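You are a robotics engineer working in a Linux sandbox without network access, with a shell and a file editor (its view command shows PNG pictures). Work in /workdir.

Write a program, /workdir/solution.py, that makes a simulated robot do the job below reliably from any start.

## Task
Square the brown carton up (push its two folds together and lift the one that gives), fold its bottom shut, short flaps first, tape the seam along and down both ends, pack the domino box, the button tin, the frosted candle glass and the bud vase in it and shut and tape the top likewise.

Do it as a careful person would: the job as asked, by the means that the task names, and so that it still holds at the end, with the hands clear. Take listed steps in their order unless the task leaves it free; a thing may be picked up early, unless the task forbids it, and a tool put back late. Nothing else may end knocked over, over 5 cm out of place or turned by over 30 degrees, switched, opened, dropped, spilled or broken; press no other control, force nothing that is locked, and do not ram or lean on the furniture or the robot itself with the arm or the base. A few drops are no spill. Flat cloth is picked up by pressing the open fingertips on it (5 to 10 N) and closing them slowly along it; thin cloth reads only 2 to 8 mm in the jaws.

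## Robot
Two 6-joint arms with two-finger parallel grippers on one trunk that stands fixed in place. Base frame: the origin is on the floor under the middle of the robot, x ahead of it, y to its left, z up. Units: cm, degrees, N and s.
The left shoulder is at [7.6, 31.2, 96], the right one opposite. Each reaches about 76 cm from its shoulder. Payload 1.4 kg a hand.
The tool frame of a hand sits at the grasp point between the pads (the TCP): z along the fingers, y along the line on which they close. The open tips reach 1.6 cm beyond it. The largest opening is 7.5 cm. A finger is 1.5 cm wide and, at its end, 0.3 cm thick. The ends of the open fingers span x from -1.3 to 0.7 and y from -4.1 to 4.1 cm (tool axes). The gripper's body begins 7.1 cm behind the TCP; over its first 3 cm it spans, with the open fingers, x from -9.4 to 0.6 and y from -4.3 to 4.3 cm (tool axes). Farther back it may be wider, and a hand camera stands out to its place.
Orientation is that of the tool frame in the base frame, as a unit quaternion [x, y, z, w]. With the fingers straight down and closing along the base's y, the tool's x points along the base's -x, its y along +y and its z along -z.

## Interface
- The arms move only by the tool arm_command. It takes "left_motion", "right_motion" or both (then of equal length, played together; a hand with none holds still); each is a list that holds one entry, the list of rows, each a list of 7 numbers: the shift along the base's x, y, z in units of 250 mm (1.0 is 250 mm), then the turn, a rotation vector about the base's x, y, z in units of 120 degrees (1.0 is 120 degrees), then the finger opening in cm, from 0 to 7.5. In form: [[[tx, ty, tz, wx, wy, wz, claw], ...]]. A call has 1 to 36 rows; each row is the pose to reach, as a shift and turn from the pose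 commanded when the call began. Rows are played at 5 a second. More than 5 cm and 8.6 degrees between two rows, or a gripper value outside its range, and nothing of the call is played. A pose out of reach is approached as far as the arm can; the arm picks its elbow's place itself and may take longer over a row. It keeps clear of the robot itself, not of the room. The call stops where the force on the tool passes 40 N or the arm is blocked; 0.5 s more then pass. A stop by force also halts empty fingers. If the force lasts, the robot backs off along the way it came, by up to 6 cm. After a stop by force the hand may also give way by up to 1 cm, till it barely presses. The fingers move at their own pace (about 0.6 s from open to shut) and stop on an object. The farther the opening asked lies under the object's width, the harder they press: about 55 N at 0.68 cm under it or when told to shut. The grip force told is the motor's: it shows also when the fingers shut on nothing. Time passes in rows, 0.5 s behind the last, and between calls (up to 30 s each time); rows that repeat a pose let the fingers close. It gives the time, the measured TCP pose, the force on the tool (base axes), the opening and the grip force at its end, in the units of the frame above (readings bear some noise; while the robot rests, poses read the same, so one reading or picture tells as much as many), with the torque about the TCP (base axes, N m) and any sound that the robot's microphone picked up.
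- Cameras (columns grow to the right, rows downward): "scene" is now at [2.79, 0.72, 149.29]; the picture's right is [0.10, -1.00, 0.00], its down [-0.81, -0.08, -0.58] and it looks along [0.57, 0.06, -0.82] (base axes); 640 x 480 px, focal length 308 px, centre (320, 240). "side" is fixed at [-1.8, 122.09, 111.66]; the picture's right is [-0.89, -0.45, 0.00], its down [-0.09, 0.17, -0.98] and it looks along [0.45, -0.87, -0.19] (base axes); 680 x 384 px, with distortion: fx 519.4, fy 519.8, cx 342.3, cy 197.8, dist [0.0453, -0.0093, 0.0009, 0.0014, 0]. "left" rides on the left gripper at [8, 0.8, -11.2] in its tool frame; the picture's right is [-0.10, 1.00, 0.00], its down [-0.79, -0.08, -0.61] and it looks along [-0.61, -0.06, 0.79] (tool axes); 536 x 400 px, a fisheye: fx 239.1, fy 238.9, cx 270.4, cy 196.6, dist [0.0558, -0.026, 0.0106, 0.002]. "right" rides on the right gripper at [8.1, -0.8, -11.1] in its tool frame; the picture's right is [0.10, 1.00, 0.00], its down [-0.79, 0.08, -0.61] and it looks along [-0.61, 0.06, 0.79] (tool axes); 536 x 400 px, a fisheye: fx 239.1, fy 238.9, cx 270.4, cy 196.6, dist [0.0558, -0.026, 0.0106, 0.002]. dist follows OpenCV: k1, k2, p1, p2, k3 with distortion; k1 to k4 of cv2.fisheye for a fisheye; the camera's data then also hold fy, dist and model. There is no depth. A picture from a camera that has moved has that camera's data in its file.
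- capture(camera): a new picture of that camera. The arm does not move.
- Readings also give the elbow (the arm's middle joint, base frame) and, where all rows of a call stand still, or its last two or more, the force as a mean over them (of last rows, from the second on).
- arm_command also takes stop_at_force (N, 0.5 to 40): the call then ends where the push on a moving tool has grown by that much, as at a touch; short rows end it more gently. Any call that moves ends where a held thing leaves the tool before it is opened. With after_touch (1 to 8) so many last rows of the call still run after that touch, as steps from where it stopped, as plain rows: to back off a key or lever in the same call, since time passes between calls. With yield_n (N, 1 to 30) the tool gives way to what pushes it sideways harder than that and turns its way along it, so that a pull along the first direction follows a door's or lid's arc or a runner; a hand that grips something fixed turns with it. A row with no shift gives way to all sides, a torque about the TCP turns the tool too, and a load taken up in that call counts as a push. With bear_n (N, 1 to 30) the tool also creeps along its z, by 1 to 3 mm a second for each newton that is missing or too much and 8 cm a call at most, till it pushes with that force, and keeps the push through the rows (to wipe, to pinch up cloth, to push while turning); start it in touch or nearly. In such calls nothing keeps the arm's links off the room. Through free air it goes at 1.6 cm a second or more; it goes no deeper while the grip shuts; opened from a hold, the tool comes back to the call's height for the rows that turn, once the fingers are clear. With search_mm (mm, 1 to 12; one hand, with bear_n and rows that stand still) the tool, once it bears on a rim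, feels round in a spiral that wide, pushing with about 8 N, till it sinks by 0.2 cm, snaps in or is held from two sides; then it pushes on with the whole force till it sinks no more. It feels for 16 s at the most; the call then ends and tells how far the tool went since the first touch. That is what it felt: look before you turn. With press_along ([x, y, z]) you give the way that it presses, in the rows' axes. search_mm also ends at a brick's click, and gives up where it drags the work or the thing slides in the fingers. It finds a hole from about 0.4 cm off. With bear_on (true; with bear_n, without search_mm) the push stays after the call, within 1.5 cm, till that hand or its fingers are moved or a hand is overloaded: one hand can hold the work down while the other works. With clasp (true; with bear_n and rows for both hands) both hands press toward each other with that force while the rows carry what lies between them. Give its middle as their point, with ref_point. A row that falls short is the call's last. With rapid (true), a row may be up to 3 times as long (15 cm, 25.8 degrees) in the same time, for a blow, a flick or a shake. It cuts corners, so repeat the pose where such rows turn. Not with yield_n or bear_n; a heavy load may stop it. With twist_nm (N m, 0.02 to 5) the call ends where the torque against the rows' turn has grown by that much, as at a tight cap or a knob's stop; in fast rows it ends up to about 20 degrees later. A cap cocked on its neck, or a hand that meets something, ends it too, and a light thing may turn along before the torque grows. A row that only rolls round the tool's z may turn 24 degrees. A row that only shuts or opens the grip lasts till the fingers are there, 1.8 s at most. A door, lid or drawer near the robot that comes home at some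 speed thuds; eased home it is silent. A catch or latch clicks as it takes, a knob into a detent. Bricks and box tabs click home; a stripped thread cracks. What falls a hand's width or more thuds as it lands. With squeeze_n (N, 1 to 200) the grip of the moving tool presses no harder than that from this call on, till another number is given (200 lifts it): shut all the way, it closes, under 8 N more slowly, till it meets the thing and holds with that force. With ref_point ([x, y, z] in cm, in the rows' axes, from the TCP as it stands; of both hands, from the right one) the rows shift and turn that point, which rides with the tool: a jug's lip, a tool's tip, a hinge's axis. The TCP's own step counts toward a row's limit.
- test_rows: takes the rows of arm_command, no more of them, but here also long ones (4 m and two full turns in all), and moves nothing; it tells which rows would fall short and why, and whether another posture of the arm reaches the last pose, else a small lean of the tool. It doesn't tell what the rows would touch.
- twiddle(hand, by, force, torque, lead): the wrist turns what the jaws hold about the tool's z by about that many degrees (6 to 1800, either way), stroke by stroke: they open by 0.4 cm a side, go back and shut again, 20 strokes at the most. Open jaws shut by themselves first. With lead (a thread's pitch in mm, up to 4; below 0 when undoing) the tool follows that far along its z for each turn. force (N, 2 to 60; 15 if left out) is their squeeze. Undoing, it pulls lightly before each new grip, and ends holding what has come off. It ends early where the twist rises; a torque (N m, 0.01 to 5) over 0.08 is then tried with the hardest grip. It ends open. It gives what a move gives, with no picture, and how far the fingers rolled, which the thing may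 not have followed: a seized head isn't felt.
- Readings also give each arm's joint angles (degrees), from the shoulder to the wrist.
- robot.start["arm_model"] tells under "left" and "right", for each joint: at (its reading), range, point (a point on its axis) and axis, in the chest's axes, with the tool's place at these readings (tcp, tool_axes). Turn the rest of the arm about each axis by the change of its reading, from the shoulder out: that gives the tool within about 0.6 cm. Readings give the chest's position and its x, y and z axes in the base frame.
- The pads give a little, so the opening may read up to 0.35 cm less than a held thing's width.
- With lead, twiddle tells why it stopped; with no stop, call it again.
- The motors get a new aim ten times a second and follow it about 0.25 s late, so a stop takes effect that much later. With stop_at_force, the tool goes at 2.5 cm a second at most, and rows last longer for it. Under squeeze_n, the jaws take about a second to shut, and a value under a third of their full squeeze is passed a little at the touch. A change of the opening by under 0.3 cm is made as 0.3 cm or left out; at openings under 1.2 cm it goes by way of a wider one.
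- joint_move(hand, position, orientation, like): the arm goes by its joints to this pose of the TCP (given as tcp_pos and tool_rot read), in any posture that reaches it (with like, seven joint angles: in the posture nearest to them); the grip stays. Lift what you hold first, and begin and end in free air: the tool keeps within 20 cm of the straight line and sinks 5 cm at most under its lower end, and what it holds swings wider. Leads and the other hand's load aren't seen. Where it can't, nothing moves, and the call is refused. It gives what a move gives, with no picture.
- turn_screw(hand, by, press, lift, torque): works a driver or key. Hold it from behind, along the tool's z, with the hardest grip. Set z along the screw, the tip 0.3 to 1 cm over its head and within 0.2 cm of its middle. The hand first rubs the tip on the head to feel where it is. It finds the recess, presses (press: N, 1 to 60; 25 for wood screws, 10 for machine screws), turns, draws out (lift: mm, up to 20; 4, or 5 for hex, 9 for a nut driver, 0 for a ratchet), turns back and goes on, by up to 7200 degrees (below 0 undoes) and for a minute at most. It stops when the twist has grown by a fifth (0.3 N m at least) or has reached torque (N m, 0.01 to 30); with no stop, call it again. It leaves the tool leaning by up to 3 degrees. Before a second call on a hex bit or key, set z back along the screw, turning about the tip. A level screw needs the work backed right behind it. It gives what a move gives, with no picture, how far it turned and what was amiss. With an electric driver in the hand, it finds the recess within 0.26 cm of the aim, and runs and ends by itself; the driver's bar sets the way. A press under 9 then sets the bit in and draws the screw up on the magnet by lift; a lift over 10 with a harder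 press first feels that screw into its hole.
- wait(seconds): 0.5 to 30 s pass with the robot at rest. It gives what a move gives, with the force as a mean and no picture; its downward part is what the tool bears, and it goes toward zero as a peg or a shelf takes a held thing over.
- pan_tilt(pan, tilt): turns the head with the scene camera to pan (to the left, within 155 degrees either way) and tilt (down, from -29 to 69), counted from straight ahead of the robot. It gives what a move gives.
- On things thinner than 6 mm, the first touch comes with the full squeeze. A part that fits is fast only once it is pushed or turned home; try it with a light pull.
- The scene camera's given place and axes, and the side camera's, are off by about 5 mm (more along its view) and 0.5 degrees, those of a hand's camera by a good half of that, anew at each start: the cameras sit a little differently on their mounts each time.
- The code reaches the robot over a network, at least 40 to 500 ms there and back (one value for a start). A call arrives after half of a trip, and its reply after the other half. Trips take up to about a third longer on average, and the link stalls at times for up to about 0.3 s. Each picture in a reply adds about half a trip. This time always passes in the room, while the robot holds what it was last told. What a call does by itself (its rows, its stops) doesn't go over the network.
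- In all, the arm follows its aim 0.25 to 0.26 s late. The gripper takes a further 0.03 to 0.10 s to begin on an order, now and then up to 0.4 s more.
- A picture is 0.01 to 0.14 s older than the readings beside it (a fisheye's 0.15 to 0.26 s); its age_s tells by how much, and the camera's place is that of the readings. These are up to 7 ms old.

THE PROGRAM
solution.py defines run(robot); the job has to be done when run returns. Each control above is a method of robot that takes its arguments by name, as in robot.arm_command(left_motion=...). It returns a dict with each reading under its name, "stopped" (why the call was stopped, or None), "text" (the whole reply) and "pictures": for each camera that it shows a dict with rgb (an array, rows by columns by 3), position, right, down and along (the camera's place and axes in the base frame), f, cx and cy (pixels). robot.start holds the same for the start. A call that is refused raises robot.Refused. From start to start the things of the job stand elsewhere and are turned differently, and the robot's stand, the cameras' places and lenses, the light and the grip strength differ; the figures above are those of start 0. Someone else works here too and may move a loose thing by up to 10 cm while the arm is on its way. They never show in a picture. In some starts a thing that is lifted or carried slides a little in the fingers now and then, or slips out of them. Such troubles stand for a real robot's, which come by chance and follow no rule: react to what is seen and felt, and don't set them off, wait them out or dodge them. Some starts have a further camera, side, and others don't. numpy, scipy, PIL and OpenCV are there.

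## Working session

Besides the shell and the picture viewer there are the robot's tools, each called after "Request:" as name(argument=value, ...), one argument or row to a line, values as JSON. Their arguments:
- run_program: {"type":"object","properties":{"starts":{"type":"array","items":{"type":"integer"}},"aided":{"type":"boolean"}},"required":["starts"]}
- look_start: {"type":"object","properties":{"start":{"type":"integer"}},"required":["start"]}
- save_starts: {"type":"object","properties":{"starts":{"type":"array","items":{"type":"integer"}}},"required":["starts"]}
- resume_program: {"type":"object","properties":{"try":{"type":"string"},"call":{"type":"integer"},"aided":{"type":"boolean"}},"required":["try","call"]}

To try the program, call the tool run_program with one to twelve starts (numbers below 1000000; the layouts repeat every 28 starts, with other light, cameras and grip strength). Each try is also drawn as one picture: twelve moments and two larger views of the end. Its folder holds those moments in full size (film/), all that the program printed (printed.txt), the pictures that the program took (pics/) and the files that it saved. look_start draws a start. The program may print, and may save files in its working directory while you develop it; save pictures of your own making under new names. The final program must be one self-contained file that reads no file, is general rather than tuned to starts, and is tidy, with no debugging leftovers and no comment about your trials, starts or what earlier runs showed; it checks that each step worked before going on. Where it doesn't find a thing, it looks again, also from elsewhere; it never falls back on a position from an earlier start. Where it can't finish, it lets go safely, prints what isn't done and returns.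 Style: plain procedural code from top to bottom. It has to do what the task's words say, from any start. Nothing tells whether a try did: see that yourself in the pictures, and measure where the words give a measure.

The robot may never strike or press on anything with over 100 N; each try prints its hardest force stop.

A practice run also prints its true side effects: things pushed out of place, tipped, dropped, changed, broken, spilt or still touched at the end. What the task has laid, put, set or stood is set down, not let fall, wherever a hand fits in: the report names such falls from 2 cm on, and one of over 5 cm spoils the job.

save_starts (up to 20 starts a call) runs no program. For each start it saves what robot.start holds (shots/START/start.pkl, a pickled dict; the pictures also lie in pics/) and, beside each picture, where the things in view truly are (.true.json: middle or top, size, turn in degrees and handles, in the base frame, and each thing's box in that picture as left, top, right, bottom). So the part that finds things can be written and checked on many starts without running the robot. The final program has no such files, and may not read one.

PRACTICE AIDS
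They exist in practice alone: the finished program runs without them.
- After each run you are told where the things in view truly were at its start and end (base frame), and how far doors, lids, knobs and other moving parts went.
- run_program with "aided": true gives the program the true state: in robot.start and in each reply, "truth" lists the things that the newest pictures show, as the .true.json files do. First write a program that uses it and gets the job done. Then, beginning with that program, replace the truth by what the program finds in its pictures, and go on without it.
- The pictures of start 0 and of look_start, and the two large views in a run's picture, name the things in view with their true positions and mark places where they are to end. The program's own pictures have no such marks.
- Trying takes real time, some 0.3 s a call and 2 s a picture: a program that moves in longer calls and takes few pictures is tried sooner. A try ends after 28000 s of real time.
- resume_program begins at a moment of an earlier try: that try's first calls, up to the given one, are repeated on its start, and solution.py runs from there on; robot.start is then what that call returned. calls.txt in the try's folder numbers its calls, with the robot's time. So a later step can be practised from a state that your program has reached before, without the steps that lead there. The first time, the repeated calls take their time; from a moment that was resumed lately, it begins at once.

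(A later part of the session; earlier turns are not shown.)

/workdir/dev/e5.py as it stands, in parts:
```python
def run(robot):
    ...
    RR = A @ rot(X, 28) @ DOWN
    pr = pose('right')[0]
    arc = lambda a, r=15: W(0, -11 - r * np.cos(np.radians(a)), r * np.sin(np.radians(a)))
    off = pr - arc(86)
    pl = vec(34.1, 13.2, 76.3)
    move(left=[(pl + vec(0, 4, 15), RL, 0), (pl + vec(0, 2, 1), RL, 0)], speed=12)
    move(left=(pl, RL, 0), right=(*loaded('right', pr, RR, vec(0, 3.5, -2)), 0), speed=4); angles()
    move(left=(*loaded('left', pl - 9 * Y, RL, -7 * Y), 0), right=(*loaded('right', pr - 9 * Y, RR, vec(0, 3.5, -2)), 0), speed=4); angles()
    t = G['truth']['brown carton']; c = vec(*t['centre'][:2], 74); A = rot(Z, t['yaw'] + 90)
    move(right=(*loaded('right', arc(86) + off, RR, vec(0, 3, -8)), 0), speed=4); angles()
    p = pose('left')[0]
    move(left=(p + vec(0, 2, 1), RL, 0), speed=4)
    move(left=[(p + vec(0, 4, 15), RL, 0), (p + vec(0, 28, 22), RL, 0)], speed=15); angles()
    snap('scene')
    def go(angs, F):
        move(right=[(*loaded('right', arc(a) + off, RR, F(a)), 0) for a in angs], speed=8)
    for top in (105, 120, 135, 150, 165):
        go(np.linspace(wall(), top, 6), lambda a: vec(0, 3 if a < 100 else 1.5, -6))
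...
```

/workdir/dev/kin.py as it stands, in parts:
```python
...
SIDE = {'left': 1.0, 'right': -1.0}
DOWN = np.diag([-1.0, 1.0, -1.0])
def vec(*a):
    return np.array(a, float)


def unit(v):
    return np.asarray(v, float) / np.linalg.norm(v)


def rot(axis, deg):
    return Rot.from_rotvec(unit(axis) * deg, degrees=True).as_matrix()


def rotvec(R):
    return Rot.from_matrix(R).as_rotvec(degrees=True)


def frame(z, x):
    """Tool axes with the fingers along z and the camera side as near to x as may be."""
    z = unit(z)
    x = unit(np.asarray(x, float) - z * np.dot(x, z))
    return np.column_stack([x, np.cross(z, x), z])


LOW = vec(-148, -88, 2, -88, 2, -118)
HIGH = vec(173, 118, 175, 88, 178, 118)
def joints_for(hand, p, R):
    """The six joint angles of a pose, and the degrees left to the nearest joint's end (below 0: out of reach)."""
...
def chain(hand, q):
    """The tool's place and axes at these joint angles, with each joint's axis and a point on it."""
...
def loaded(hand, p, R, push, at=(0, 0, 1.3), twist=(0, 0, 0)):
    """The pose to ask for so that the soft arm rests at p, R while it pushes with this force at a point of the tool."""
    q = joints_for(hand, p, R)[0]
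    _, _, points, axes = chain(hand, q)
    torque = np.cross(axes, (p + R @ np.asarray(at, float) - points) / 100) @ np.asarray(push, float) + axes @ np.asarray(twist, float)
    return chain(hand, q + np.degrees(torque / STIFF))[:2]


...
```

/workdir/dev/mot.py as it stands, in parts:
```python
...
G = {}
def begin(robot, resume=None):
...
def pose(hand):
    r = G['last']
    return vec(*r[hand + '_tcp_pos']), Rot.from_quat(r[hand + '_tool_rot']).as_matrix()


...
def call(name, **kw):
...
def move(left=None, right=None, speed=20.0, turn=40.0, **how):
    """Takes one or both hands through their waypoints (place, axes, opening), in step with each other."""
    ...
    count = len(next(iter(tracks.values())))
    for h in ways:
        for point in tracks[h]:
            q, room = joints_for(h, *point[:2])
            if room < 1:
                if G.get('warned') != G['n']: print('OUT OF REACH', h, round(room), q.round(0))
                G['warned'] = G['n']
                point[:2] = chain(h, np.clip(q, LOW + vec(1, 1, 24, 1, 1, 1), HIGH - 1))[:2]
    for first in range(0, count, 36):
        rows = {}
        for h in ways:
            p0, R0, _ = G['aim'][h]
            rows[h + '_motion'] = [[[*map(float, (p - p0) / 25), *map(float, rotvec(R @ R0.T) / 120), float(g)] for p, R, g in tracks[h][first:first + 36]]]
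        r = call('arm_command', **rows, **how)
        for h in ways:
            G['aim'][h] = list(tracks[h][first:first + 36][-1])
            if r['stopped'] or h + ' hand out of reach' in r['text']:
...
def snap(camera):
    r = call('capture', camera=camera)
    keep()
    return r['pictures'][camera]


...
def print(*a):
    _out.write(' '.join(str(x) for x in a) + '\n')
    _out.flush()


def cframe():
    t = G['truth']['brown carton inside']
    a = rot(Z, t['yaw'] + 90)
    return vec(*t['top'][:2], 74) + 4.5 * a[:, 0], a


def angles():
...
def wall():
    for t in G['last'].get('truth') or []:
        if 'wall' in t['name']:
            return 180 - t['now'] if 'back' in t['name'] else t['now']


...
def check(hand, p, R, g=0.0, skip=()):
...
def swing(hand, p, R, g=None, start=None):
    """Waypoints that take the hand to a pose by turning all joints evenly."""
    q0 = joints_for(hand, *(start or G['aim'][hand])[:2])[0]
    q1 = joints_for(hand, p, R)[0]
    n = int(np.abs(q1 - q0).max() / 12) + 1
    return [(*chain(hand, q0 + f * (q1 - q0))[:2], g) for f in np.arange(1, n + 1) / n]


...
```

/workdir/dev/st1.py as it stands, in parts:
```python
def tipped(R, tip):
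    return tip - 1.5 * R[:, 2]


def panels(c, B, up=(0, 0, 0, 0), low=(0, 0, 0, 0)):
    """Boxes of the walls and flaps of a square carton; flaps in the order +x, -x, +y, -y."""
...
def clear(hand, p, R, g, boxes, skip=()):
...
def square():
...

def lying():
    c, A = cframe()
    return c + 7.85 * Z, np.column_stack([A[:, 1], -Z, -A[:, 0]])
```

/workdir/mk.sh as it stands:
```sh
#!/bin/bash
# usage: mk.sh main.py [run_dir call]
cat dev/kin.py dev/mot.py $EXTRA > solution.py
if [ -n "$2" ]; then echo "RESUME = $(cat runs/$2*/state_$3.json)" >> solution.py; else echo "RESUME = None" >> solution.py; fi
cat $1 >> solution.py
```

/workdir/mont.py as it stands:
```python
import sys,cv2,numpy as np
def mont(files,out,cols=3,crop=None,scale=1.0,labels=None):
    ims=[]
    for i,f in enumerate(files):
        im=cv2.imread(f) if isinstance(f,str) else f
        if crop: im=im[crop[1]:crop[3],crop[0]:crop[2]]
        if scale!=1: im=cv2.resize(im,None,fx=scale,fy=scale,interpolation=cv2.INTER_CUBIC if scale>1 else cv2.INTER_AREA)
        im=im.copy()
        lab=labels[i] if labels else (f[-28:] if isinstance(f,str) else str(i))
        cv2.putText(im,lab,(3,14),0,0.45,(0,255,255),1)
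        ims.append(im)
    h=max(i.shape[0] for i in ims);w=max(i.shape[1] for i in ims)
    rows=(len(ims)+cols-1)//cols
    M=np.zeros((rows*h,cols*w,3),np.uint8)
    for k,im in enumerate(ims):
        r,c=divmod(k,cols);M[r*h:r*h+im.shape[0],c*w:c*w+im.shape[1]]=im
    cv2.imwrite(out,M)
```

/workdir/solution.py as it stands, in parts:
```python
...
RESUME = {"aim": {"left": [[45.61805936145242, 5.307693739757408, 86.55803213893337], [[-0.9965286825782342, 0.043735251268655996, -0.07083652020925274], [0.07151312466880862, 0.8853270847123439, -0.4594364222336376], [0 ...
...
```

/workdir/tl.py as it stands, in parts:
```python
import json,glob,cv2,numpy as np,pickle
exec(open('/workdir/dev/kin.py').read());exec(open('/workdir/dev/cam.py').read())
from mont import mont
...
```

```bash
cd /workdir; python - <<'E'
import re
s=open('dev/kin.py').read()
s=s.replace('''def rot(axis, deg):
    return Rot.from_rotvec(unit(axis) * deg, degrees=True).as_matrix()
''','''def rot(axis, deg):
    return cv2.Rodrigues(unit(axis) * np.radians(deg))[0]
''')
open('dev/kin.py','w').write(s)
s=open('dev/mot.py').read()
s=s.replace('''    for first in range(0, count, 36):''','''    for k in range(count - 1, -1, -1):
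        before = {h: tracks[h][k - 1] if k else G['aim'][h] for h in ways}
        n = int(max(max(np.linalg.norm(tracks[h][k][0] - before[h][0]) / 4.9, np.linalg.norm(rotvec(tracks[h][k][1] @ before[h][1].T)) / 8.5) for h in ways)) + 1
        for h in ways:
            p, R, g = tracks[h][k]
            spin = rotvec(R @ before[h][1].T)
            tracks[h][k:k] = [[before[h][0] + f * (p - before[h][0]), Rot.from_rotvec(f * spin, degrees=True).as_matrix() @ before[h][1], g] for f in np.arange(1, n) / n]
    count = len(next(iter(tracks.values())))
    for first in range(0, count, 36):''')
open('dev/mot.py','w').write(s)
E
cat > dev/q1.py <<'E'
from tl import *
src=open('/workdir/dev/st1.py').read();exec(src)
c=vec(45.9,0.6,81.85);A=rot(Z,-4);B=np.column_stack([A[:,1],-Z,-A[:,0]])
for a in (-30,0,30,60,90,120,150,165):
    r=np.radians(a);d=np.cos(r)*Z+np.sin(r)*X;n=np.sin(r)*Z-np.cos(r)*X
    tip=c+B@(vec(-11.17,0,4.7)+5*d+0.7*n)
    boxes=panels(c,B,up=(0,None,0,0));o=[]
    for yaw,el,roll in ((0,12,85),(20,12,85),(40,12,85),(60,12,85),(60,25,85),(60,25,60),(40,25,60),(20,20,60)):
        z=rot(Z,yaw-4)@rot(Y,el)@X;R=rot(z,roll)@frame(z,Z)
        o.append('%s %s'%clear('right',tipped(R,tip),R,0,boxes))
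    print(a,o)
print(R)
E
./py dev/q1.py
```

```text
-30 ['-4.0 body', '-5.8 body', '-9.5 room', '-7.9 room', '-1.6 body', '-4.4 room', '-3.9 body', '-5.5 body']
0 ['-4.3 body', '-6.0 body', '-8.5 room', '-8.3 room', '-1.8 body', '-3.4 room', '-3.8 body', '-5.2 body']
30 ['-3.7 body', '-5.3 body', '-6.6 room', '-7.1 room', '-2.0 body', '-2.8 room', '-3.8 body', '-5.0 body']
60 ['-2.1 body', '-3.7 body', '-4.8 room', '-5.3 room', '-0.3 body', '-2.5 room', '-2.7 body', '-3.4 body']
90 ['-0.5 body', '-1.6 body', '-3.5 room', '-3.6 room', '-0.4 up3', '-2.7 room', '-0.4 body', '-1.3 body']
120 ['1.2 up3', '-0.2 room', '-2.7 room', '-2.4 room', '-0.3 up3', '-3.0 room', '-0.1 up3', '0.5 up3']
150 ['0.9 up3', '-0.4 room', '-2.4 room', '-1.7 room', '-0.9 wall1', '-3.6 room', '-0.7 wall1', '0.5 wall1']
165 ['0.2 up3', '-0.7 room', '-2.5 room', '-1.5 room', '-0.9 wall1', '-3.9 room', '-0.9 wall1', '-0.7 wall1']
[[ 0.4  -0.15  0.9 ]
 [-0.79 -0.56  0.26]
 [ 0.47 -0.81 -0.34]]
```

```bash
cd /workdir; cat > dev/e13.py <<'E'
def run(robot):
    begin(robot, RESUME)
    snap('scene'); angles()
    c, A = cframe()
    W = lambda x, y, z: c + A @ vec(x, y, z)
    arc = lambda a: W(0, -11 - 15 * np.cos(np.radians(a)), 15 * np.sin(np.radians(a)))
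    pr, RR = pose('right')
    off = pr - arc(wall())
    rad = lambda a: unit(W(0, -11, 0) - arc(a))
    for seg in ((100, 110, 120), (130, 140, 150), (160, 170, 176)):
        move(right=[(*loaded('right', arc(a) + off, RR, 7 * unit(rad(a) - Z)), 0) for a in seg], speed=6); angles()
    call('wait', seconds=5); angles(); snap('scene')
    for seg in ((160, 140, 120), (100, 80), (60, 45), (30, 15)):
        move(right=[(arc(a) + off + 0.3 * Z, RR, 0) for a in seg], speed=8); angles()
    call('wait', seconds=5); angles(); snap('scene')
E
EXTRA=dev/st1.py ./mk.sh dev/e13.py 015 49
```

```text
(no output)
```

Request:
resume_program(
  try="015_start3",
  call=49,
  aided=true,
)

```text
start 3: the program crashed; ended at 143 s after 1 calls; force stops 0; side effects: sold carton right is still touched; sold carton back is still touched; picture: runs/029_start3/film.png
truly, at the start (base frame, cm): brown carton middle [34.5, 5.5, 74.2], turned -90.0 degrees; domino box middle [55.8, 20.7, 75.7], turned -171.0 degrees; brown carton inside top [30.0, 5.5, 81.8], turned -90.0 degrees; button tin middle [54.7, 30.5, 75.7], turned 125.0 degrees; frosted candle glass middle [54.8, -4.5, 77.2], turned -79.0 degrees; bud vase middle [51.6, -26.7, 77.6], turned -38.0 degrees; tall shaker middle [31.5, 26.0, 78.7], turned -81.0 degrees; red tape gun middle [39.9, -40.8, 76.9], turned 6.0 degrees; brown carton left wall middle [34.5, 9.0, 74.8], turned to 2.0 degrees (shut 90.0, open 0.0); short shaker middle [27.5, 40.0, 76.7], turned -101.0 degrees; brown carton left bottom flap middle [26.0, 9.0, 74.8], turned to 0.0 degrees (shut 90.0, open 0.0); brown carton left top flap middle [43.0, 9.0, 74.8], turned to 0.0 degrees (shut 90.0, open 0.0); brown carton front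 bottom flap middle [25.6, 5.5, 74.2], turned to 0.0 degrees (shut 90.0, open 0.0); brown carton front top flap middle [43.4, 5.5, 74.2], turned to 0.0 degrees (shut 90.0, open 0.0); brown carton right bottom flap middle [26.0, -13.0, 74.4], turned to -0.0 degrees (shut 90.0, open 0.0); brown carton right wall middle [34.5, -13.0, 74.4], turned to 2.0 degrees (shut 90.0, open 0.0)
truly, at the end (base frame, cm): brown carton middle [34.1, -8.3, 74.2], turned -92.0 degrees; domino box middle [55.8, 20.7, 75.7], turned -171.0 degrees; button tin middle [54.7, 30.5, 75.7], turned 125.0 degrees; frosted candle glass middle [54.8, -4.5, 77.2], turned -79.0 degrees; bud vase middle [51.6, -26.7, 77.6], turned -38.0 degrees; brown carton right wall middle [33.7, -19.4, 81.9], turned to 90.3 degrees (shut 90.0, open 0.0); brown carton right top flap middle [42.2, -19.6, 81.9], turned to 0.0 degrees (shut 90.0, open 0.0); brown carton back wall middle [34.1, -8.2, 89.5], turned to 89.7 degrees (shut 90.0, open 0.0); brown carton right bottom flap middle [25.3, -19.1, 81.9], turned to -0.0 degrees (shut 90.0, open 0.0); brown carton back top flap middle [43.0, -8.4, 89.5], turned to 0.0 degrees (shut 90.0, open 0.0); brown carton back bottom flap middle [25.2, -7.9, 89.5], turned to 0.0 degrees (shut 90.0, open 0.0); tall shaker middle [31.5, 26.0, 78.7], turned -81.0 degrees; brown carton front top flap middle [43.0, -8.5, 74.2], turned to 0.2 degrees (shut 90.0, open 0.0); brown carton front bottom flap middle [25.2, -8.0, 74.2], turned to 0.0 degrees (shut 90.0, open 0.0); brown carton left wall middle [34.4, 3.0, 81.9], turned to 90.3 degrees (shut 90.0, open 0.0); red tape gun middle [39.9, -40.8, 76.9], turned 6.0 degrees
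truly, parts that move: brown carton left wall turns from 90 (shut) to 0 (open) degrees: 2 at the start, 2 to 90.3 on the way, 90.3 at the end; brown carton left bottom flap turns from 90 (shut) to 0 (open) degrees: 0 at the start, 0 to 0 on the way, 0 at the end; brown carton left top flap turns from 90 (shut) to 0 (open) degrees: 0 at the start, 0 to 0 on the way, 0 at the end; brown carton front bottom flap turns from 90 (shut) to 0 (open) degrees: 0 at the start, 0 to 0 on the way, 0 at the end; brown carton front top flap turns from 90 (shut) to 0 (open) degrees: 0 at the start, 0 to 0.2 on the way, 0.2 at the end; brown carton right bottom flap turns from 90 (shut) to 0 (open) degrees: -0 at the start, -0 to -0 on the way, -0 at the end; brown carton right wall turns from 90 (shut) to 0 (open) degrees: 2 at the start, 2 to 90.3 on the way, 90.3 at the end; brown carton right top flap turns from 90 (shut) to 0 (open) degrees: 0 at the start, 0 to 0 on the way, 0 at the end
Traceback (most recent call last):
  File "solution.py", line 378, in run
    c, A = cframe()
           ~~~~~~^^
  File "solution.py", line 234, in cframe
    t = G['truth']['brown carton inside']
        ~~~~~~~~~~^^^^^^^^^^^^^^^^^^^^^^^
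KeyError: 'brown carton inside'
```

```bash
cd /workdir; ./lg 60 110
```

```text
 wall 90.3 bot FBLR 0 0 - -0 top 0 0 - 0 C [34.1, -8.3, 74.2] -92.0 0 I
```

```bash
cd /workdir; python - <<'E'
s=open('dev/mot.py').read()
s=s.replace('''    t = G['truth']['brown carton inside']
    a = rot(Z, t['yaw'] + 90)
    return vec(*t['top'][:2], 74) + 4.5 * a[:, 0], a''','''    t = G['truth']['brown carton']
    return vec(*t['centre'][:2], 74), rot(Z, t['yaw'] + 90)''')
open('dev/mot.py','w').write(s)
E
EXTRA=dev/st1.py ./mk.sh dev/e13.py 015 49
```

```text
(no output)
```

Request:
resume_program(
  try="015_start3",
  call=49,
  aided=true,
)

```text
start 3: the program ran to its end; ended at 171 s after 12 calls; force stops 0; side effects: none; picture: runs/030_start3/film.png
truly, at the start (base frame, cm): brown carton middle [34.5, 5.5, 74.2], turned -90.0 degrees; domino box middle [55.8, 20.7, 75.7], turned -171.0 degrees; brown carton inside top [30.0, 5.5, 81.8], turned -90.0 degrees; button tin middle [54.7, 30.5, 75.7], turned 125.0 degrees; frosted candle glass middle [54.8, -4.5, 77.2], turned -79.0 degrees; bud vase middle [51.6, -26.7, 77.6], turned -38.0 degrees; tall shaker middle [31.5, 26.0, 78.7], turned -81.0 degrees; red tape gun middle [39.9, -40.8, 76.9], turned 6.0 degrees; brown carton left wall middle [34.5, 9.0, 74.8], turned to 2.0 degrees (shut 90.0, open 0.0); short shaker middle [27.5, 40.0, 76.7], turned -101.0 degrees; brown carton left bottom flap middle [26.0, 9.0, 74.8], turned to 0.0 degrees (shut 90.0, open 0.0); brown carton left top flap middle [43.0, 9.0, 74.8], turned to 0.0 degrees (shut 90.0, open 0.0); brown carton front bottom flap middle [25.6, 5.5, 74.2], turned to 0.0 degrees (shut 90.0, open 0.0); brown carton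 front top flap middle [43.4, 5.5, 74.2], turned to 0.0 degrees (shut 90.0, open 0.0); brown carton right bottom flap middle [26.0, -13.0, 74.4], turned to -0.0 degrees (shut 90.0, open 0.0); brown carton right wall middle [34.5, -13.0, 74.4], turned to 2.0 degrees (shut 90.0, open 0.0)
truly, at the end (base frame, cm): domino box middle [55.8, 20.7, 75.7], turned -171.0 degrees; brown carton inside top [31.9, 9.1, 81.8], turned -93.0 degrees; button tin middle [54.7, 30.5, 75.7], turned 125.0 degrees; frosted candle glass middle [54.8, -4.5, 77.2], turned -79.0 degrees; bud vase middle [51.6, -26.7, 77.6], turned -38.0 degrees; red tape gun middle [39.9, -40.8, 76.9], turned 6.0 degrees; tall shaker middle [31.5, 26.0, 78.7], turned -81.0 degrees; brown carton left wall middle [36.7, 15.1, 80.2], turned to 49.1 degrees (shut 90.0, open 0.0); brown carton left bottom flap middle [28.3, 15.5, 80.2], turned to 0.0 degrees (shut 90.0, open 0.0); short shaker middle [27.5, 40.0, 76.7], turned -101.0 degrees; brown carton right wall middle [35.5, -7.2, 79.9], turned to 49.1 degrees (shut 90.0, open 0.0); brown carton left top flap middle [45.2, 14.5, 80.1], turned to 1.2 degrees (shut 90.0, open 0.0); brown carton right top flap middle [43.9, -7.7, 79.9], turned to 0.0 degrees (shut 90.0, open 0.0); brown carton right bottom flap middle [27.0, -6.7, 79.9], turned to -0.0 degrees (shut 90.0, open 0.0); brown carton back wall middle [35.8, -1.0, 85.9], turned to 130.9 degrees (shut 90.0, open 0.0); brown carton front bottom flap middle [27.5, 9.3, 74.2], turned to 0.1 degrees (shut 90.0, open 0.0)
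truly, parts that move: brown carton left wall turns from 90 (shut) to 0 (open) degrees: 2 at the start, 2 to 104.4 on the way, 49.1 at the end; brown carton left bottom flap turns from 90 (shut) to 0 (open) degrees: 0 at the start, 0 to 0 on the way, 0 at the end; brown carton left top flap turns from 90 (shut) to 0 (open) degrees: 0 at the start, 0 to 1.3 on the way, 1.2 at the end; brown carton front bottom flap turns from 90 (shut) to 0 (open) degrees: 0 at the start, 0 to 0.1 on the way, 0.1 at the end; brown carton front top flap turns from 90 (shut) to 0 (open) degrees: 0 at the start, 0 to 5 on the way, 5 at the end; brown carton right bottom flap turns from 90 (shut) to 0 (open) degrees: -0 at the start, -0 to -0 on the way, -0 at the end; brown carton right wall turns from 90 (shut) to 0 (open) degrees: 2 at the start, 2 to 104.4 on the way, 49.1 at the end; brown carton right top flap turns from 90 (shut) to 0 (open) degrees: 0 at the start, -0.3 to 3 on the way, 0 at the end
```

```bash
cd /workdir; ./lg 60 110
```

```text
 wall 90.3 bot FBLR 0 0 - -0 top 0 0 - 0 C [34.1, -8.3, 74.2] -92.0 0 I
#51 t=145.2 | R p[34.1 -14.6 87.4] e[0.1 -0.2 0.7] r[1 -1 0] F[2 -1 3] g0.00/33 
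 wall 104.4 bot FBLR 0 0 - -0 top 0 0 1 0 C [34.3, -5.9, 74.2] -90.0 0 I
#52 t=147.6 | R p[34.2 -9.7 82.7] e[0.6 0.2 1.8] r[2 -2 1] F[-2 -3 7] g0.00/33 
 wall 83.9 bot FBLR 0 0 - -0 top 0 0 - 0 C [34.2, 2.7, 74.2] -89.0 0 I [29.8, 2.6, 81.9] -89.0
#53 t=149.8 | R p[36.3 -5.8 81.2] e[3 2.7 6.8] r[11 -5 1] F[-6 -8 30] g0.00/33 
 wall 84.7 bot FBLR 0 0 0 -0 top 3 0 - 3 C [37.3, 6.7, 74.4] -98.0 3 I [33.2, 7.2, 82.3] -98.0
 wall 84.4 bot FBLR 0 0 0 -0 top 5 1 - -0 C [36.5, 7.9, 74.7] -94.0 5 I [32.8, 8.2, 82.8] -94.0
#56 t=158.8 | R p[34.2 -12.8 88] e[-0.3 -0.1 -1] r[-1 1 -1] F[-0 1 -3] g0.00/33 
 wall 49.5 bot FBLR - 0 0 -0 top - 1 - 0 C [36.4, 8.8, 74.2] -93.0 0 I [31.9, 9.1, 81.8] -93.0
#57 t=161.0 | R p[33.4 -22.8 89.9] e[-0.6 -0 -0.9] r[-1 2 -1] F[-1 0 -3] g0.00/33 
 wall 49.1 bot FBLR - 0 0 -0 top - 1 - 0 C [36.4, 8.8, 74.2] -93.0 0 I [31.9, 9.1, 81.8] -93.0
#58 t=163.1 | R p[33.4 -30.4 86.7] e[-0.4 0.4 0.1] r[0 1 -1] F[-2 2 -0] g0.00/33 
 wall 49.1 bot FBLR - - 0 -0 top - - 1 0 C [36.4, 8.8, 74.2] -93.0 0 I [31.9, 9.1, 81.8] -93.0
#59 t=164.9 | R p[33.8 -34.3 80.4] e[0.1 0.3 0.5] r[1 -0 -1] F[-1 2 1] g0.00/33 
 wall 49.1 bot FBLR - - 0 -0 top - - 1 0 C [36.4, 8.8, 74.2] -93.0 0 I [31.9, 9.1, 81.8] -93.0
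 wall 49.1 bot FBLR - - 0 -0 top - - 1 0 C [36.4, 8.8, 74.2] -93.0 0 I [31.9, 9.1, 81.8] -93.0
```

```bash
cd /workdir; cat > dev/e14.py <<'E'
def resquare(top=90, hold=0):
    snap('scene')
    c, A = cframe()
    a0 = wall()
    W = lambda x, y, z: c + A @ vec(x, y, z)
    RL = A @ rot(X, -28) @ DOWN
    RR = A @ rot(X, 28) @ DOWN
    arc = lambda a: W(0, -11 - 15 * np.cos(np.radians(a)), 0.35 + 15 * np.sin(np.radians(a)))
    TL = lambda y, z: tipped(RL, W(0, y, z))
    TR = lambda a: tipped(RR, arc(a) - 0.8 * Z - 0.6 * A[:, 1])
    move(left=[(TL(12.4, 17), RL, 0), (TL(12.4, 2), RL, 0)], right=[(TR(a0) + vec(0, -3, 5), RR, 0), (TR(a0) + vec(0, -2, 0), RR, 0)])
    move(left=(TL(12, -1), RL, 0), speed=3)
    pl = pose('left')[0] - 0.6 * A[:, 1]
    way = np.arange(a0, top + 1, 5)
    move(left=(*loaded('left', pl, RL, -2 * A[:, 1] - 4 * Z), 0), right=[(*loaded('right', TR(a), RR, 2 * A[:, 1]), 0) for a in way], speed=6); angles()
    while hold > 0:
        call('wait', seconds=min(hold, 30)); hold -= 30
    angles()
    move(right=[(TR(a), RR, 0) for a in np.arange(top, 19, -10)], speed=8); angles()
    call('wait', seconds=10); print('REST after', top); angles()


def run(robot):
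    begin(robot, RESUME)
    p, R = pose('left')
    move(left=(p + vec(0, -1, 3), R, 0), speed=3); angles()
    call('wait', seconds=10); print('REST'); angles()
    resquare(90, 0)
    resquare(90, 30)
    resquare(90, 90)
    resquare(105, 30)
E
EXTRA=dev/st1.py ./mk.sh dev/e14.py 027 13
```

```text
(no output)
```

Request:
resume_program(
  try="027_start2",
  call=13,
  aided=true,
)

```text
start 2: the program ran to its end; ended at 291 s after 31 calls; force stops 0; side effects: spice tall4 tipped; spice tall4 was pushed out of place; picture: runs/031_start2/film.png
truly, at the start (base frame, cm): brown carton middle [45.9, 0.6, 74.2], turned -94.0 degrees; domino box middle [76.9, 38.0, 75.7], turned -177.0 degrees; brown carton inside top [41.4, 0.9, 81.8], turned -94.0 degrees; button tin middle [66.2, 24.9, 75.7], turned 152.0 degrees; frosted candle glass middle [71.4, -9.8, 77.2], turned 155.0 degrees; bud vase middle [73.3, -26.9, 77.6], turned -66.0 degrees; brown carton back bottom flap middle [35.9, -13.7, 75.1], turned to 0.0 degrees (shut 90.0, open 0.0); brown carton right bottom flap middle [36.0, -17.3, 74.4], turned to -0.0 degrees (shut 90.0, open 0.0); brown carton back wall middle [44.7, -14.4, 75.1], turned to 178.0 degrees (shut 90.0, open 0.0); short shaker middle [42.5, 40.0, 76.7], turned -101.0 degrees; brown carton front bottom flap middle [37.0, 1.2, 74.2], turned to 0.0 degrees (shut 90.0, open 0.0); brown carton left bottom flap middle [37.6, 4.7, 74.8], turned to 0.0 degrees (shut 90.0, open 0.0); brown carton back top flap middle [53.6, -15.0, 75.1], turned to 0.0 degrees (shut 90.0, open 0.0); brown carton left wall middle [46.1, 4.1, 74.8], turned to 2.0 degrees (shut 90.0, open 0.0); tall shaker middle [46.5, 26.0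, 78.7], turned -81.0 degrees; brown carton front top flap middle [54.7, -0.1, 74.2], turned to 0.0 degrees (shut 90.0, open 0.0)
truly, at the end (base frame, cm): brown carton middle [46.3, 2.3, 74.2], turned -94.0 degrees; domino box middle [76.9, 38.0, 75.7], turned -177.0 degrees; brown carton inside top [41.9, 2.5, 81.8], turned -94.0 degrees; button tin middle [66.2, 24.9, 75.7], turned 152.0 degrees; frosted candle glass middle [71.4, -9.8, 77.2], turned 155.0 degrees; bud vase middle [73.3, -26.9, 77.6], turned -66.0 degrees; brown carton left wall middle [46.7, 8.2, 79.9], turned to 46.4 degrees (shut 90.0, open 0.0); brown carton right wall middle [45.3, -14.0, 79.7], turned to 46.4 degrees (shut 90.0, open 0.0); brown carton left top flap middle [55.2, 7.6, 79.9], turned to 1.5 degrees (shut 90.0, open 0.0); brown carton left bottom flap middle [38.2, 8.8, 79.9], turned to 0.0 degrees (shut 90.0, open 0.0); tall shaker middle [48.0, 25.9, 75.9], turned 178.0 degrees; brown carton right top flap middle [53.7, -14.6, 79.7], turned to -0.0 degrees (shut 90.0, open 0.0); brown carton right bottom flap middle [36.8, -13.5, 79.7], turned to -0.0 degrees (shut 90.0, open 0.0); brown carton front top flap middle [55.2, 1.7, 74.2], turned to 0.1 degrees (shut 90.0, open 0.0); brown carton front bottom flap middle [37.4, 2.8, 74.2], turned to 0.0 degrees (shut 90.0, open 0.0); brown carton back wall middle [45.6, -8.1, 85.4], turned to 133.6 degrees (shut 90.0, open 0.0)
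truly, parts that move: brown carton back bottom flap turns from 90 (shut) to 0 (open) degrees: 0 at the start, 0 to 0 on the way, 0 at the end; brown carton right bottom flap turns from 90 (shut) to 0 (open) degrees: -0 at the start, -0 to -0 on the way, -0 at the end; brown carton back wall turns from 90 (shut) to 0 (open) degrees: 178 at the start, 84.5 to 178 on the way, 133.6 at the end; brown carton front bottom flap turns from 90 (shut) to 0 (open) degrees: 0 at the start, 0 to 0 on the way, 0 at the end; brown carton left bottom flap turns from 90 (shut) to 0 (open) degrees: 0 at the start, 0 to 0 on the way, 0 at the end; brown carton back top flap turns from 90 (shut) to 0 (open) degrees: 0 at the start, 0 to 0 on the way, 0 at the end; brown carton left wall turns from 90 (shut) to 0 (open) degrees: 2 at the start, 2 to 95.5 on the way, 46.4 at the end; brown carton front top flap turns from 90 (shut) to 0 (open) degrees: 0 at the start, 0 to 0.1 on the way, 0.1 at the end
```

```bash
cd /workdir; ./lg 80 110 | grep -v "^#" | sed 's/bot.*C/C/' | cut -c1-50
```

```text
 wall 40.3 C [45.9, 0.9, 74.2] -94.0 0 I
REST
 wall 40.3 C [45.9, 0.9, 74.2] -94.0 0 I
 wall 85.2 C [46.2, 1.3, 74.8] -93.0 2 I [41.6, 1.
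 wall 85.2 C [46.2, 1.3, 74.8] -93.0 2 I [41.6, 1.
 wall 40.7 C [46.0, 1.4, 74.2] -94.0 0 I [41.6, 1.
REST after 90
 wall 40.7 C [46.0, 1.4, 74.2] -94.0 0 I [41.6, 1.
 wall 82.8 C [46.1, 2.8, 74.3] -94.0 0 I [41.6, 3.
 wall 83.6 C [46.2, 2.7, 74.3] -93.0 0 I [41.7, 2.
 wall 40.6 C [46.4, 2.8, 74.2] -92.0 0 I [41.9, 2.
REST after 90
 wall 40.6 C [46.4, 2.8, 74.2] -92.0 0 I [41.9, 2.
 wall 38.1 C [46.4, 2.0, 74.4] -93.0 1 I [42.0, 2.
 wall 38.1 C [46.4, 1.8, 74.2] -93.0 0 I [42.0, 2.
 wall 26.7 C [46.4, 1.7, 75.5] -93.0 7 I [41.9, 1.
REST after 90
 wall 26.6 C [46.3, 1.7, 75.6] -92.0 8 I [41.8, 0.
 wall 94.3 C [46.2, 2.0, 74.3] -94.0 1 I [41.7, 2.
 wall 95.5 C [46.2, 1.8, 74.3] -94.0 1 I [41.8, 2.
 wall 46.4 C [46.3, 2.3, 74.2] -94.0 0 I [41.9, 2.
REST after 105
 wall 46.4 C [46.3, 2.3, 74.2] -94.0 0 I [41.9, 2.
```

```bash
cd /workdir
python - <<'E'
s=open('/workdir/dev/st1.py').read()
i=s.index("    arc = lambda a: W(0, -11");j=s.index("def lying")
s=s[:i]+'''    shift = lambda a: -A[:, 1] * np.interp(a, (20, 80), (0, 6))
    arc = lambda a: W(0, -11 - 15 * np.cos(np.radians(a)), 15 * np.sin(np.radians(a))) + shift(a)
    off = pr - arc(2)
    for pairs in (((20, 16), (30, 10), (42, 7)), ((55, 6), (70, 5), (80, 5))):
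        move(left=[(*loaded('left', pl + shift(a), RL, -(F + 3) * A[:, 1] - 2 * Z), 0) for a, F in pairs], right=[(*loaded('right', arc(a) + off, RR, F * unit(W(0, 11, 0) + shift(a) - arc(a))), g) for a, F in pairs], speed=8)
        angles()
        print('span', np.linalg.norm(pose('left')[0] - pose('right')[0]).round(1), np.linalg.norm(pl - pr).round(1))
    move(right=[(*loaded('right', arc(88) + off, RR, A @ vec(0, 3, -12)), g)], speed=8); angles()
    pl = pose('left')[0]
    move(left=[(pl + A @ vec(0, 2, 1), RL, 0), (pl + A @ vec(0, 4, 12), RL, 0), (pl + A @ vec(0, 12, 22), RL, 0)], speed=12); angles()
    for seg in (((96, 3, 18), (106, 2, 16), (118, 1, 10)), ((130, 1, 7), (142, 0, 6)), ((155, 0, 6), (168, 0, 6), (178, 0, 8))):
        move(right=[(*loaded('right', arc(a) + off, RR, A @ vec(0, H, -N)), g) for a, H, N in seg], speed=6); angles()
    snap('scene')
    move(right=[(arc(a) + off + 0.5 * Z, RR, g) for a in (165, 150, 135, 120, 105, 90, 75)], speed=8); angles()
    move(right=(arc(60) + off + 6 * Z, RR, g)); angles()


'''+s[j:]
open('/workdir/dev/st1.py','w').write(s)
E
cat > dev/e11.py <<'E'
def run(robot):
    begin(robot)
    snap('scene')
    square()
    snap('scene'); angles()
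E
EXTRA=dev/st1.py ./mk.sh dev/e11.py
```

```text
(no output)
```

Request:
run_program(
  starts=[2],
  aided=true,
)

```text
start 2: the program ran to its end; ended at 31 s after 15 calls; force stops 0; side effects: none; picture: runs/032_start2/film.png
truly, at the start (base frame, cm): brown carton middle [45.9, 0.6, 74.2], turned -94.0 degrees; domino box middle [76.9, 38.0, 75.7], turned -177.0 degrees; brown carton inside top [41.4, 0.9, 81.8], turned -94.0 degrees; button tin middle [66.2, 24.9, 75.7], turned 152.0 degrees; frosted candle glass middle [71.4, -9.8, 77.2], turned 155.0 degrees; bud vase middle [73.3, -26.9, 77.6], turned -66.0 degrees; brown carton back bottom flap middle [35.9, -13.7, 75.1], turned to 0.0 degrees (shut 90.0, open 0.0); brown carton right bottom flap middle [36.0, -17.3, 74.4], turned to -0.0 degrees (shut 90.0, open 0.0); brown carton back wall middle [44.7, -14.4, 75.1], turned to 178.0 degrees (shut 90.0, open 0.0); short shaker middle [42.5, 40.0, 76.7], turned -101.0 degrees; brown carton front bottom flap middle [37.0, 1.2, 74.2], turned to 0.0 degrees (shut 90.0, open 0.0); brown carton left bottom flap middle [37.6, 4.7, 74.8], turned to 0.0 degrees (shut 90.0, open 0.0); brown carton back top flap middle [53.6, -15.0, 75.1], turned to 0.0 degrees (shut 90.0, open 0.0); brown carton left wall middle [46.1, 4.1, 74.8], turned to 2.0 degrees (shut 90.0, open 0.0); tall shaker middle [46.5, 26.0, 78.7], turned -81.0 degrees; brown carton front top flap middle [54.7, -0.1, 74.2], turned to 0.0 degrees (shut 90.0, open 0.0)
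truly, at the end (base frame, cm): brown carton middle [47.3, -5.4, 74.2], turned -94.0 degrees; domino box middle [76.9, 38.0, 75.7], turned -177.0 degrees; brown carton inside top [42.8, -5.1, 81.8], turned -94.0 degrees; button tin middle [66.2, 24.9, 75.7], turned 152.0 degrees; frosted candle glass middle [71.4, -9.8, 77.2], turned 155.0 degrees; bud vase middle [73.3, -26.9, 77.6], turned -66.0 degrees; brown carton right wall middle [46.5, -18.2, 81.7], turned to 77.4 degrees (shut 90.0, open 0.0); brown carton right bottom flap middle [38.0, -17.6, 81.6], turned to -0.0 degrees (shut 90.0, open 0.0); brown carton back wall middle [47.1, -8.6, 89.2], turned to 102.6 degrees (shut 90.0, open 0.0); brown carton right top flap middle [55.0, -18.7, 81.6], turned to -0.0 degrees (shut 90.0, open 0.0); brown carton back bottom flap middle [38.2, -8.1, 89.2], turned to 0.0 degrees (shut 90.0, open 0.0); brown carton back top flap middle [56.0, -9.2, 89.2], turned to 0.0 degrees (shut 90.0, open 0.0); tall shaker middle [46.5, 26.0, 78.7], turned -81.0 degrees; brown carton left wall middle [47.9, 4.2, 81.7], turned to 77.4 degrees (shut 90.0, open 0.0); brown carton left top flap middle [56.4, 3.6, 81.7], turned to 0.0 degrees (shut 90.0, open 0.0); brown carton left bottom flap middle [39.4, 4.7, 81.7], turned to 0.0 degrees (shut 90.0, open 0.0)
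truly, parts that move: brown carton back bottom flap turns from 90 (shut) to 0 (open) degrees: 0 at the start, 0 to 0 on the way, 0 at the end; brown carton right bottom flap turns from 90 (shut) to 0 (open) degrees: -0 at the start, -0 to -0 on the way, -0 at the end; brown carton back wall turns from 90 (shut) to 0 (open) degrees: 178 at the start, 45 to 178 on the way, 102.6 at the end; brown carton front bottom flap turns from 90 (shut) to 0 (open) degrees: 0 at the start, 0 to 0 on the way, 0 at the end; brown carton left bottom flap turns from 90 (shut) to 0 (open) degrees: 0 at the start, 0 to 0 on the way, 0 at the end; brown carton back top flap turns from 90 (shut) to 0 (open) degrees: 0 at the start, 0 to 0 on the way, 0 at the end; brown carton left wall turns from 90 (shut) to 0 (open) degrees: 2 at the start, 2 to 135 on the way, 77.4 at the end; brown carton front top flap turns from 90 (shut) to 0 (open) degrees: 0 at the start, 0 to 0.1 on the way, 0.1 at the end
```

```bash
cd /workdir; ./lg 80 140 | sed 's/bot.*C/C/'
```

```text
#2 t=3.8 | L p[46.5 14 78] e[-0.4 0.3 0.7] r[1 0 -0] F[-0 1 1] g0.00/38 | R p[43.8 -27.9 78.4] e[-0.1 -0.1 0.9] r[-1 1 -0] F[-0 -1 1] g0.63/
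#3 t=5.4 | L p[47.3 13.8 75.6] e[0.5 0.2 1.3] r[0 -1 -0] F[-1 0 4] g0.00/38 | R p[44.5 -28 75.5] e[0.6 -0.2 1] r[-1 -1 -0] F[-1 0 2] g0.63/0
#4 t=9.6 | L p[46.6 11.4 75.8] e[2.1 8.9 -3.4] r[17 -3 5] F[-1 22 1] g0.00/38 | R p[44.2 -25.7 77.6] e[0.8 -8.8 -4.5] r[-20 -3 -1] F[0 -22 -
 wall 8.0 C [45.8, 0.4, 74.2] -94.0 0 I [41.4, 0.8, 81.9] -94.0
#5 t=11.5 | L p[46.6 10.6 75.8] e[0.5 4.6 -0.9] r[7 -0 2] F[-6 11 1] g0.00/37 | R p[44.6 -25 83.9] e[0.1 -2.7 -1.5] r[-4 -1 -0] F[-1 -8 1] g
 wall 34.3 C [45.8, -0.8, 74.2] -94.0 0 I [41.4, -0.5, 81.9] -94.0
span 36.6 39.1
#6 t=13.3 | L p[46.8 7.2 75.8] e[0.6 4.2 -0.6] r[7 -0 2] F[-6 10 2] g0.00/37 | R p[44.9 -20.2 89.9] e[-0 -1.4 0.4] r[-1 -0 -1] F[-2 -3 4] g0
 wall 75.3 C [45.8, -4.3, 74.3] -94.0 0 I [41.3, -4.0, 81.9] -94.0
span 30.9 39.1
#7 t=14.3 | R p[45.1 -18.5 90.1] e[0.4 0.1 3.6] r[5 -2 -1] F[-2 -4 13] g0.66/2 
 wall 82.8 C [45.8, -4.3, 74.3] -95.0 1 I [41.3, -4.1, 82.0] -95.0
OUT OF REACH left -5 [4 51 37 93 62 0]
#8 t=17.7 | L p[50.2 19 97.9] e[0.5 0.1 0.5] r[1 -2 1] F[-4 -0 0] g0.00/38 
 wall 82.6 C [45.8, -4.3, 74.2] -95.0 0 I [41.3, -4.0, 81.8] -95.0
#9 t=20.0 | R p[45.3 -9.5 88.6] e[0.3 2.4 3.9] r[8 -2 1] F[-2 2 7] g0.69/2 
 wall 118.6 C [45.8, -4.3, 74.2] -95.0 0 I [41.3, -4.0, 81.8] -95.0
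#10 t=21.8 | R p[45.5 -6.2 86.1] e[0.2 0.8 4.3] r[6 -1 0] F[-7 -5 11] g0.66/1 
 wall 135.0 C [45.7, -4.9, 74.2] -94.0 0 I [41.3, -4.6, 81.8] -94.0
#11 t=24.2 | R p[47.4 -1.2 84.9] e[2.6 3.3 12.7] r[17 -2 -1] F[-4 -10 32] g0.69/2 
 wall 135.0 C [47.9, 0.2, 74.2] -94.0 0 I [43.5, 0.5, 81.8] -94.0
#13 t=29.6 | R p[45.6 -20.6 90.2] e[0.6 0.3 0.2] r[1 -0 -1] F[6 -1 3] g0.63/1 
 wall 77.7 C [47.3, -5.4, 74.2] -94.0 0 I [42.8, -5.1, 81.8] -94.0
#14 t=30.6 | R p[44.9 -22.8 93] e[0.1 0.3 -1] r[1 1 -1] F[1 -0 -1] g0.63/0 
 wall 77.4 C [47.3, -5.4, 74.2] -94.0 0 I [42.8, -5.1, 81.8] -94.0
 wall 77.4 C [47.3, -5.4, 74.2] -94.0 0 I [42.8, -5.1, 81.8] -94.0
```

```bash
cd /workdir
sed -i 's/for seg in (((96, 3, 18), (106, 2, 16), (118, 1, 10)), ((130, 1, 7), (142, 0, 6)), ((155, 0, 6), (168, 0, 6), (178, 0, 8))):/for seg in (((96, 3, 18), (106, 2, 16), (118, 1, 10), (130, 1, 7), (138, 0, 6)),):/; s/for a in (165, 150, 135, 120, 105, 90, 75)/for a in (120, 105, 90, 75)/' dev/st1.py
cat > dev/q2.py <<'E'
from tl import *
exec(open('/workdir/dev/st1.py').read())
def inward(hand,e,i):
    s=SIDE[hand];z=rot(Y,e)@rot(Z,-s*i)@X
    return frame(z,-s*Y)
for yaw in (0,15):
 for xc in (41,45,48):
  for i in (45,55,65):
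    o=[]
    A=rot(Z,yaw)
    for hand in SIDE:
      s=SIDE[hand];row=[]
      for e,h in ((0,81.8),(15,81.8),(30,81.8),(45,89.5),(75,89.5),(90,89),(105,89),(120,89)):
        R=A@inward(hand,e,i);tip=vec(xc,-6,h)+A@vec(-2*np.cos(np.radians(e-15)),s*11.4,0)
        row.append(int(joints_for(hand,tipped(R,tip),R)[1]))
      o.append(row)
    print(yaw,xc,i,*o)
E
./py dev/q2.py
```

```text
0 41 45 [-37, -18, 5, 13, 8, 8, 9, 11] [-41, -14, 18, 28, 36, 35, 19, 1]
0 41 55 [-30, -14, 5, 14, 8, 7, 8, 10] [-32, -3, 24, 26, 31, 33, 20, 4]
0 41 65 [-23, -9, 6, 13, 6, 4, 4, 5] [-23, 9, 14, 16, 22, 24, 19, 4]
0 45 45 [-26, -8, 14, 14, 10, 10, 11, 8] [-29, -4, 25, 34, 35, 34, 14, -6]
0 45 55 [-21, -4, 14, 15, 10, 9, 10, 11] [-22, 4, 25, 27, 31, 33, 15, -3]
0 45 65 [-14, 0, 15, 14, 8, 6, 6, 7] [-14, 13, 15, 17, 22, 24, 13, -1]
0 48 45 [-19, -1, 19, 15, 11, 11, 12, 0] [-22, 2, 30, 34, 34, 30, 8, -16]
0 48 55 [-14, 2, 19, 16, 11, 11, 11, 11] [-15, 10, 26, 28, 31, 30, 9, -11]
0 48 65 [-7, 6, 19, 15, 9, 8, 7, 9] [-8, 14, 15, 17, 22, 24, 8, -8]
15 41 45 [-49, -32, -11, -2, -13, -16, -16, -15] [-20, 19, 24, 30, 32, 15, -3, -25]
15 41 55 [-46, -33, -17, -1, -14, -19, -22, -24] [-13, 10, 15, 22, 24, 9, -6, -24]
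15 41 65 [-41, -31, -19, -1, -18, -26, -33, -40] [-6, 4, 10, 16, 10, 0, -11, -25]
15 45 45 [-39, -22, -1, 0, -11, -13, -14, -12] [-11, 20, 25, 30, 27, 7, -17, -36]
15 45 55 [-35, -22, -6, 0, -12, -17, -20, -21] [-4, 11, 16, 22, 18, 0, -21, -39]
15 45 65 [-30, -20, -8, 0, -16, -24, -30, -37] [0, 4, 10, 15, 3, -9, -27, -42]
15 48 45 [-31, -15, 5, 0, -9, -12, -12, -11] [-5, 21, 25, 30, 22, -1, -27, -58]
15 48 55 [-28, -14, 0, 1, -11, -15, -18, -19] [1, 11, 16, 22, 11, -10, -30, -52]
15 48 65 [-23, -13, -1, 0, -15, -22, -29, -35] [0, 4, 10, 15, -5, -28, -35, -46]
```

```bash
cd /workdir; cat > dev/q2.py <<'E'
from tl import *
exec(open('/workdir/dev/st1.py').read())
def inward(hand,e,i):
    s=SIDE[hand];z=rot(Y,e)@rot(Z,-s*i)@X
    return frame(z,-s*Y)
for hand in SIDE:
  s=SIDE[hand]
  for e,h in ((15,81.8),(25,81.8),(45,89.5),(75,89.5),(90,89),(115,89)):
    R=inward(hand,e,55);tip=vec(45,-6,h)+vec(0,s*11.4,0)
    print(hand,e,joints_for(hand,tipped(R,tip),R)[0].round(0))
for yaw in (-10,0):
 for yc in (-6,0):
  for i in (55,):
    o=[];xc=45
    A=rot(Z,yaw)
    for hand in SIDE:
      s=SIDE[hand];row=[]
      for e,h in ((0,81.8),(15,81.8),(30,81.8),(45,89.5),(75,89.5),(90,89),(105,89),(120,89)):
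        R=A@inward(hand,e,i);tip=vec(xc,yc,h)+A@vec(-2*np.cos(np.radians(e-15)),s*11.4,0)
        row.append(int(joints_for(hand,tipped(R,tip),R)[1]))
      o.append(row)
    print(yaw,yc,i,*o)
E
./py dev/q2.py
```

```text
left 15 [ 13.  57. 132. -88.  47.  94.]
left 25 [ 12.  52. 133. -76.  47.  97.]
left 45 [ 12.  28. 131. -33.  44. 102.]
left 75 [ 11.  30. 114.   7.  39. 107.]
left 90 [ 10.  35. 104.  26.  36. 108.]
left 115 [ 10.  47.  83.  60.  32. 107.]
right 15 [ -8.  55. 134. -80.  27.  85.]
right 25 [ -8.  49. 133. -61.  28.  82.]
right 45 [ -8.  27. 127.  -9.  30.  79.]
right 75 [ -7.  33. 106.  36.  34.  77.]
right 90 [-7. 40. 95. 55. 36. 78.]
right 115 [-7. 53. 75. 85. 38. 80.]
-10 -6 55 [-10, 10, 28, 28, 28, 28, 13, -12] [-35, -15, 8, 24, 23, 23, 23, 17]
-10 0 55 [-11, 15, 25, 27, 31, 24, 3, -20] [-35, -19, 0, 12, 7, 6, 6, 8]
0 -6 55 [-21, -4, 14, 15, 10, 9, 10, 11] [-22, 4, 25, 27, 31, 33, 15, -3]
0 0 55 [-23, -3, 19, 25, 24, 24, 25, 7] [-23, -3, 19, 25, 24, 24, 25, 7]
```

```bash
cd /workdir; cat >> dev/st1.py <<'E'


def inward(hand, e, i=55):
    return frame(rot(Y, e) @ rot(Z, -SIDE[hand] * i) @ X, -SIDE[hand] * Y)


def eased(hand, tip, R, margin=5):
    """The nearest pose with its fingertips at tip that leaves the wrist joints some room."""
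    for _ in range(4):
        q = joints_for(hand, tipped(R, tip), R)[0]
        q[3:] = np.clip(q[3:], LOW[3:] + margin, HIGH[3:] - margin)
        R = chain(hand, q)[1]
    return tipped(R, tip), R


def body():
    """Middle and axes of the tube from the truth of its walls."""
    T = {t['name']: t for t in G['last'].get('truth') or []}
    return {k: T['brown carton' + k]['centre'] for k in ('', ' back wall', ' left wall', ' right wall') if 'brown carton' + k in T}


def tilt(c, yaw, land, to=None, g=3.0, F=6, lead=2.0):
    A = rot(Z, yaw)
    to = c if to is None else to
    def hands(mid, turned, gap, push):
        out = {}
        for h, s in SIDE.items():
            tip = mid + A @ rot(Y, turned) @ vec(-lead, s * gap, 0)
            out[h] = (*loaded(h, *eased(h, tip, A @ inward(h, 22 + turned)), -s * push * A[:, 1] + 0.08 * push * Z), g)
        return out
    def go(steps, **how):
        move(**{h: [s[h] for s in steps] for h in SIDE}, **how)
    high = hands(c + 12 * Z, 0, 16, 0)
    for h in SIDE:
        for w in swing(h, *high[h]): check(h, *w[:2], g)
        check(h, *hands(c, 0, 14.5, 0)[h])
    move(**{h: swing(h, *high[h]) for h in SIDE})
    go([hands(c, 0, 14.5, 0)], speed=12)
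    go([hands(c, 0, 11.6, 0), hands(c, 0, 11.6, F)], speed=4); print(body())
    top = vec(*c[:2], 90)
    end = vec(*to[:2], 90)
    go([hands(top, 0, 11.6, F)], speed=8); print(body())
    go([hands(top + t / 90 * (end - top), t, 11.6, F) for t in (15, 30, 45, 60, 75, 90)], speed=8, turn=25); print(body())
    go([hands(vec(*to[:2], land + 1.5), 90, 11.6, F)], speed=8)
    go([hands(vec(*to[:2], land - 0.8), 90, 11.6, F)], speed=3); print(body())
    go([hands(vec(*to[:2], land - 0.5), 90, 11.6, 0), hands(vec(*to[:2], land), 90, 15, 0)], speed=4); print(body())
E
cat > dev/e15.py <<'E'
def run(robot):
    begin(robot, RESUME)
    snap('scene'); print(body())
    tilt(vec(47.2, -7, 81.7), -4, 86.6, vec(44, -6, 0))
    snap('scene'); angles(); snap('side')
E
EXTRA=dev/st1.py ./mk.sh dev/e15.py 032 15
```

```text
(no output)
```

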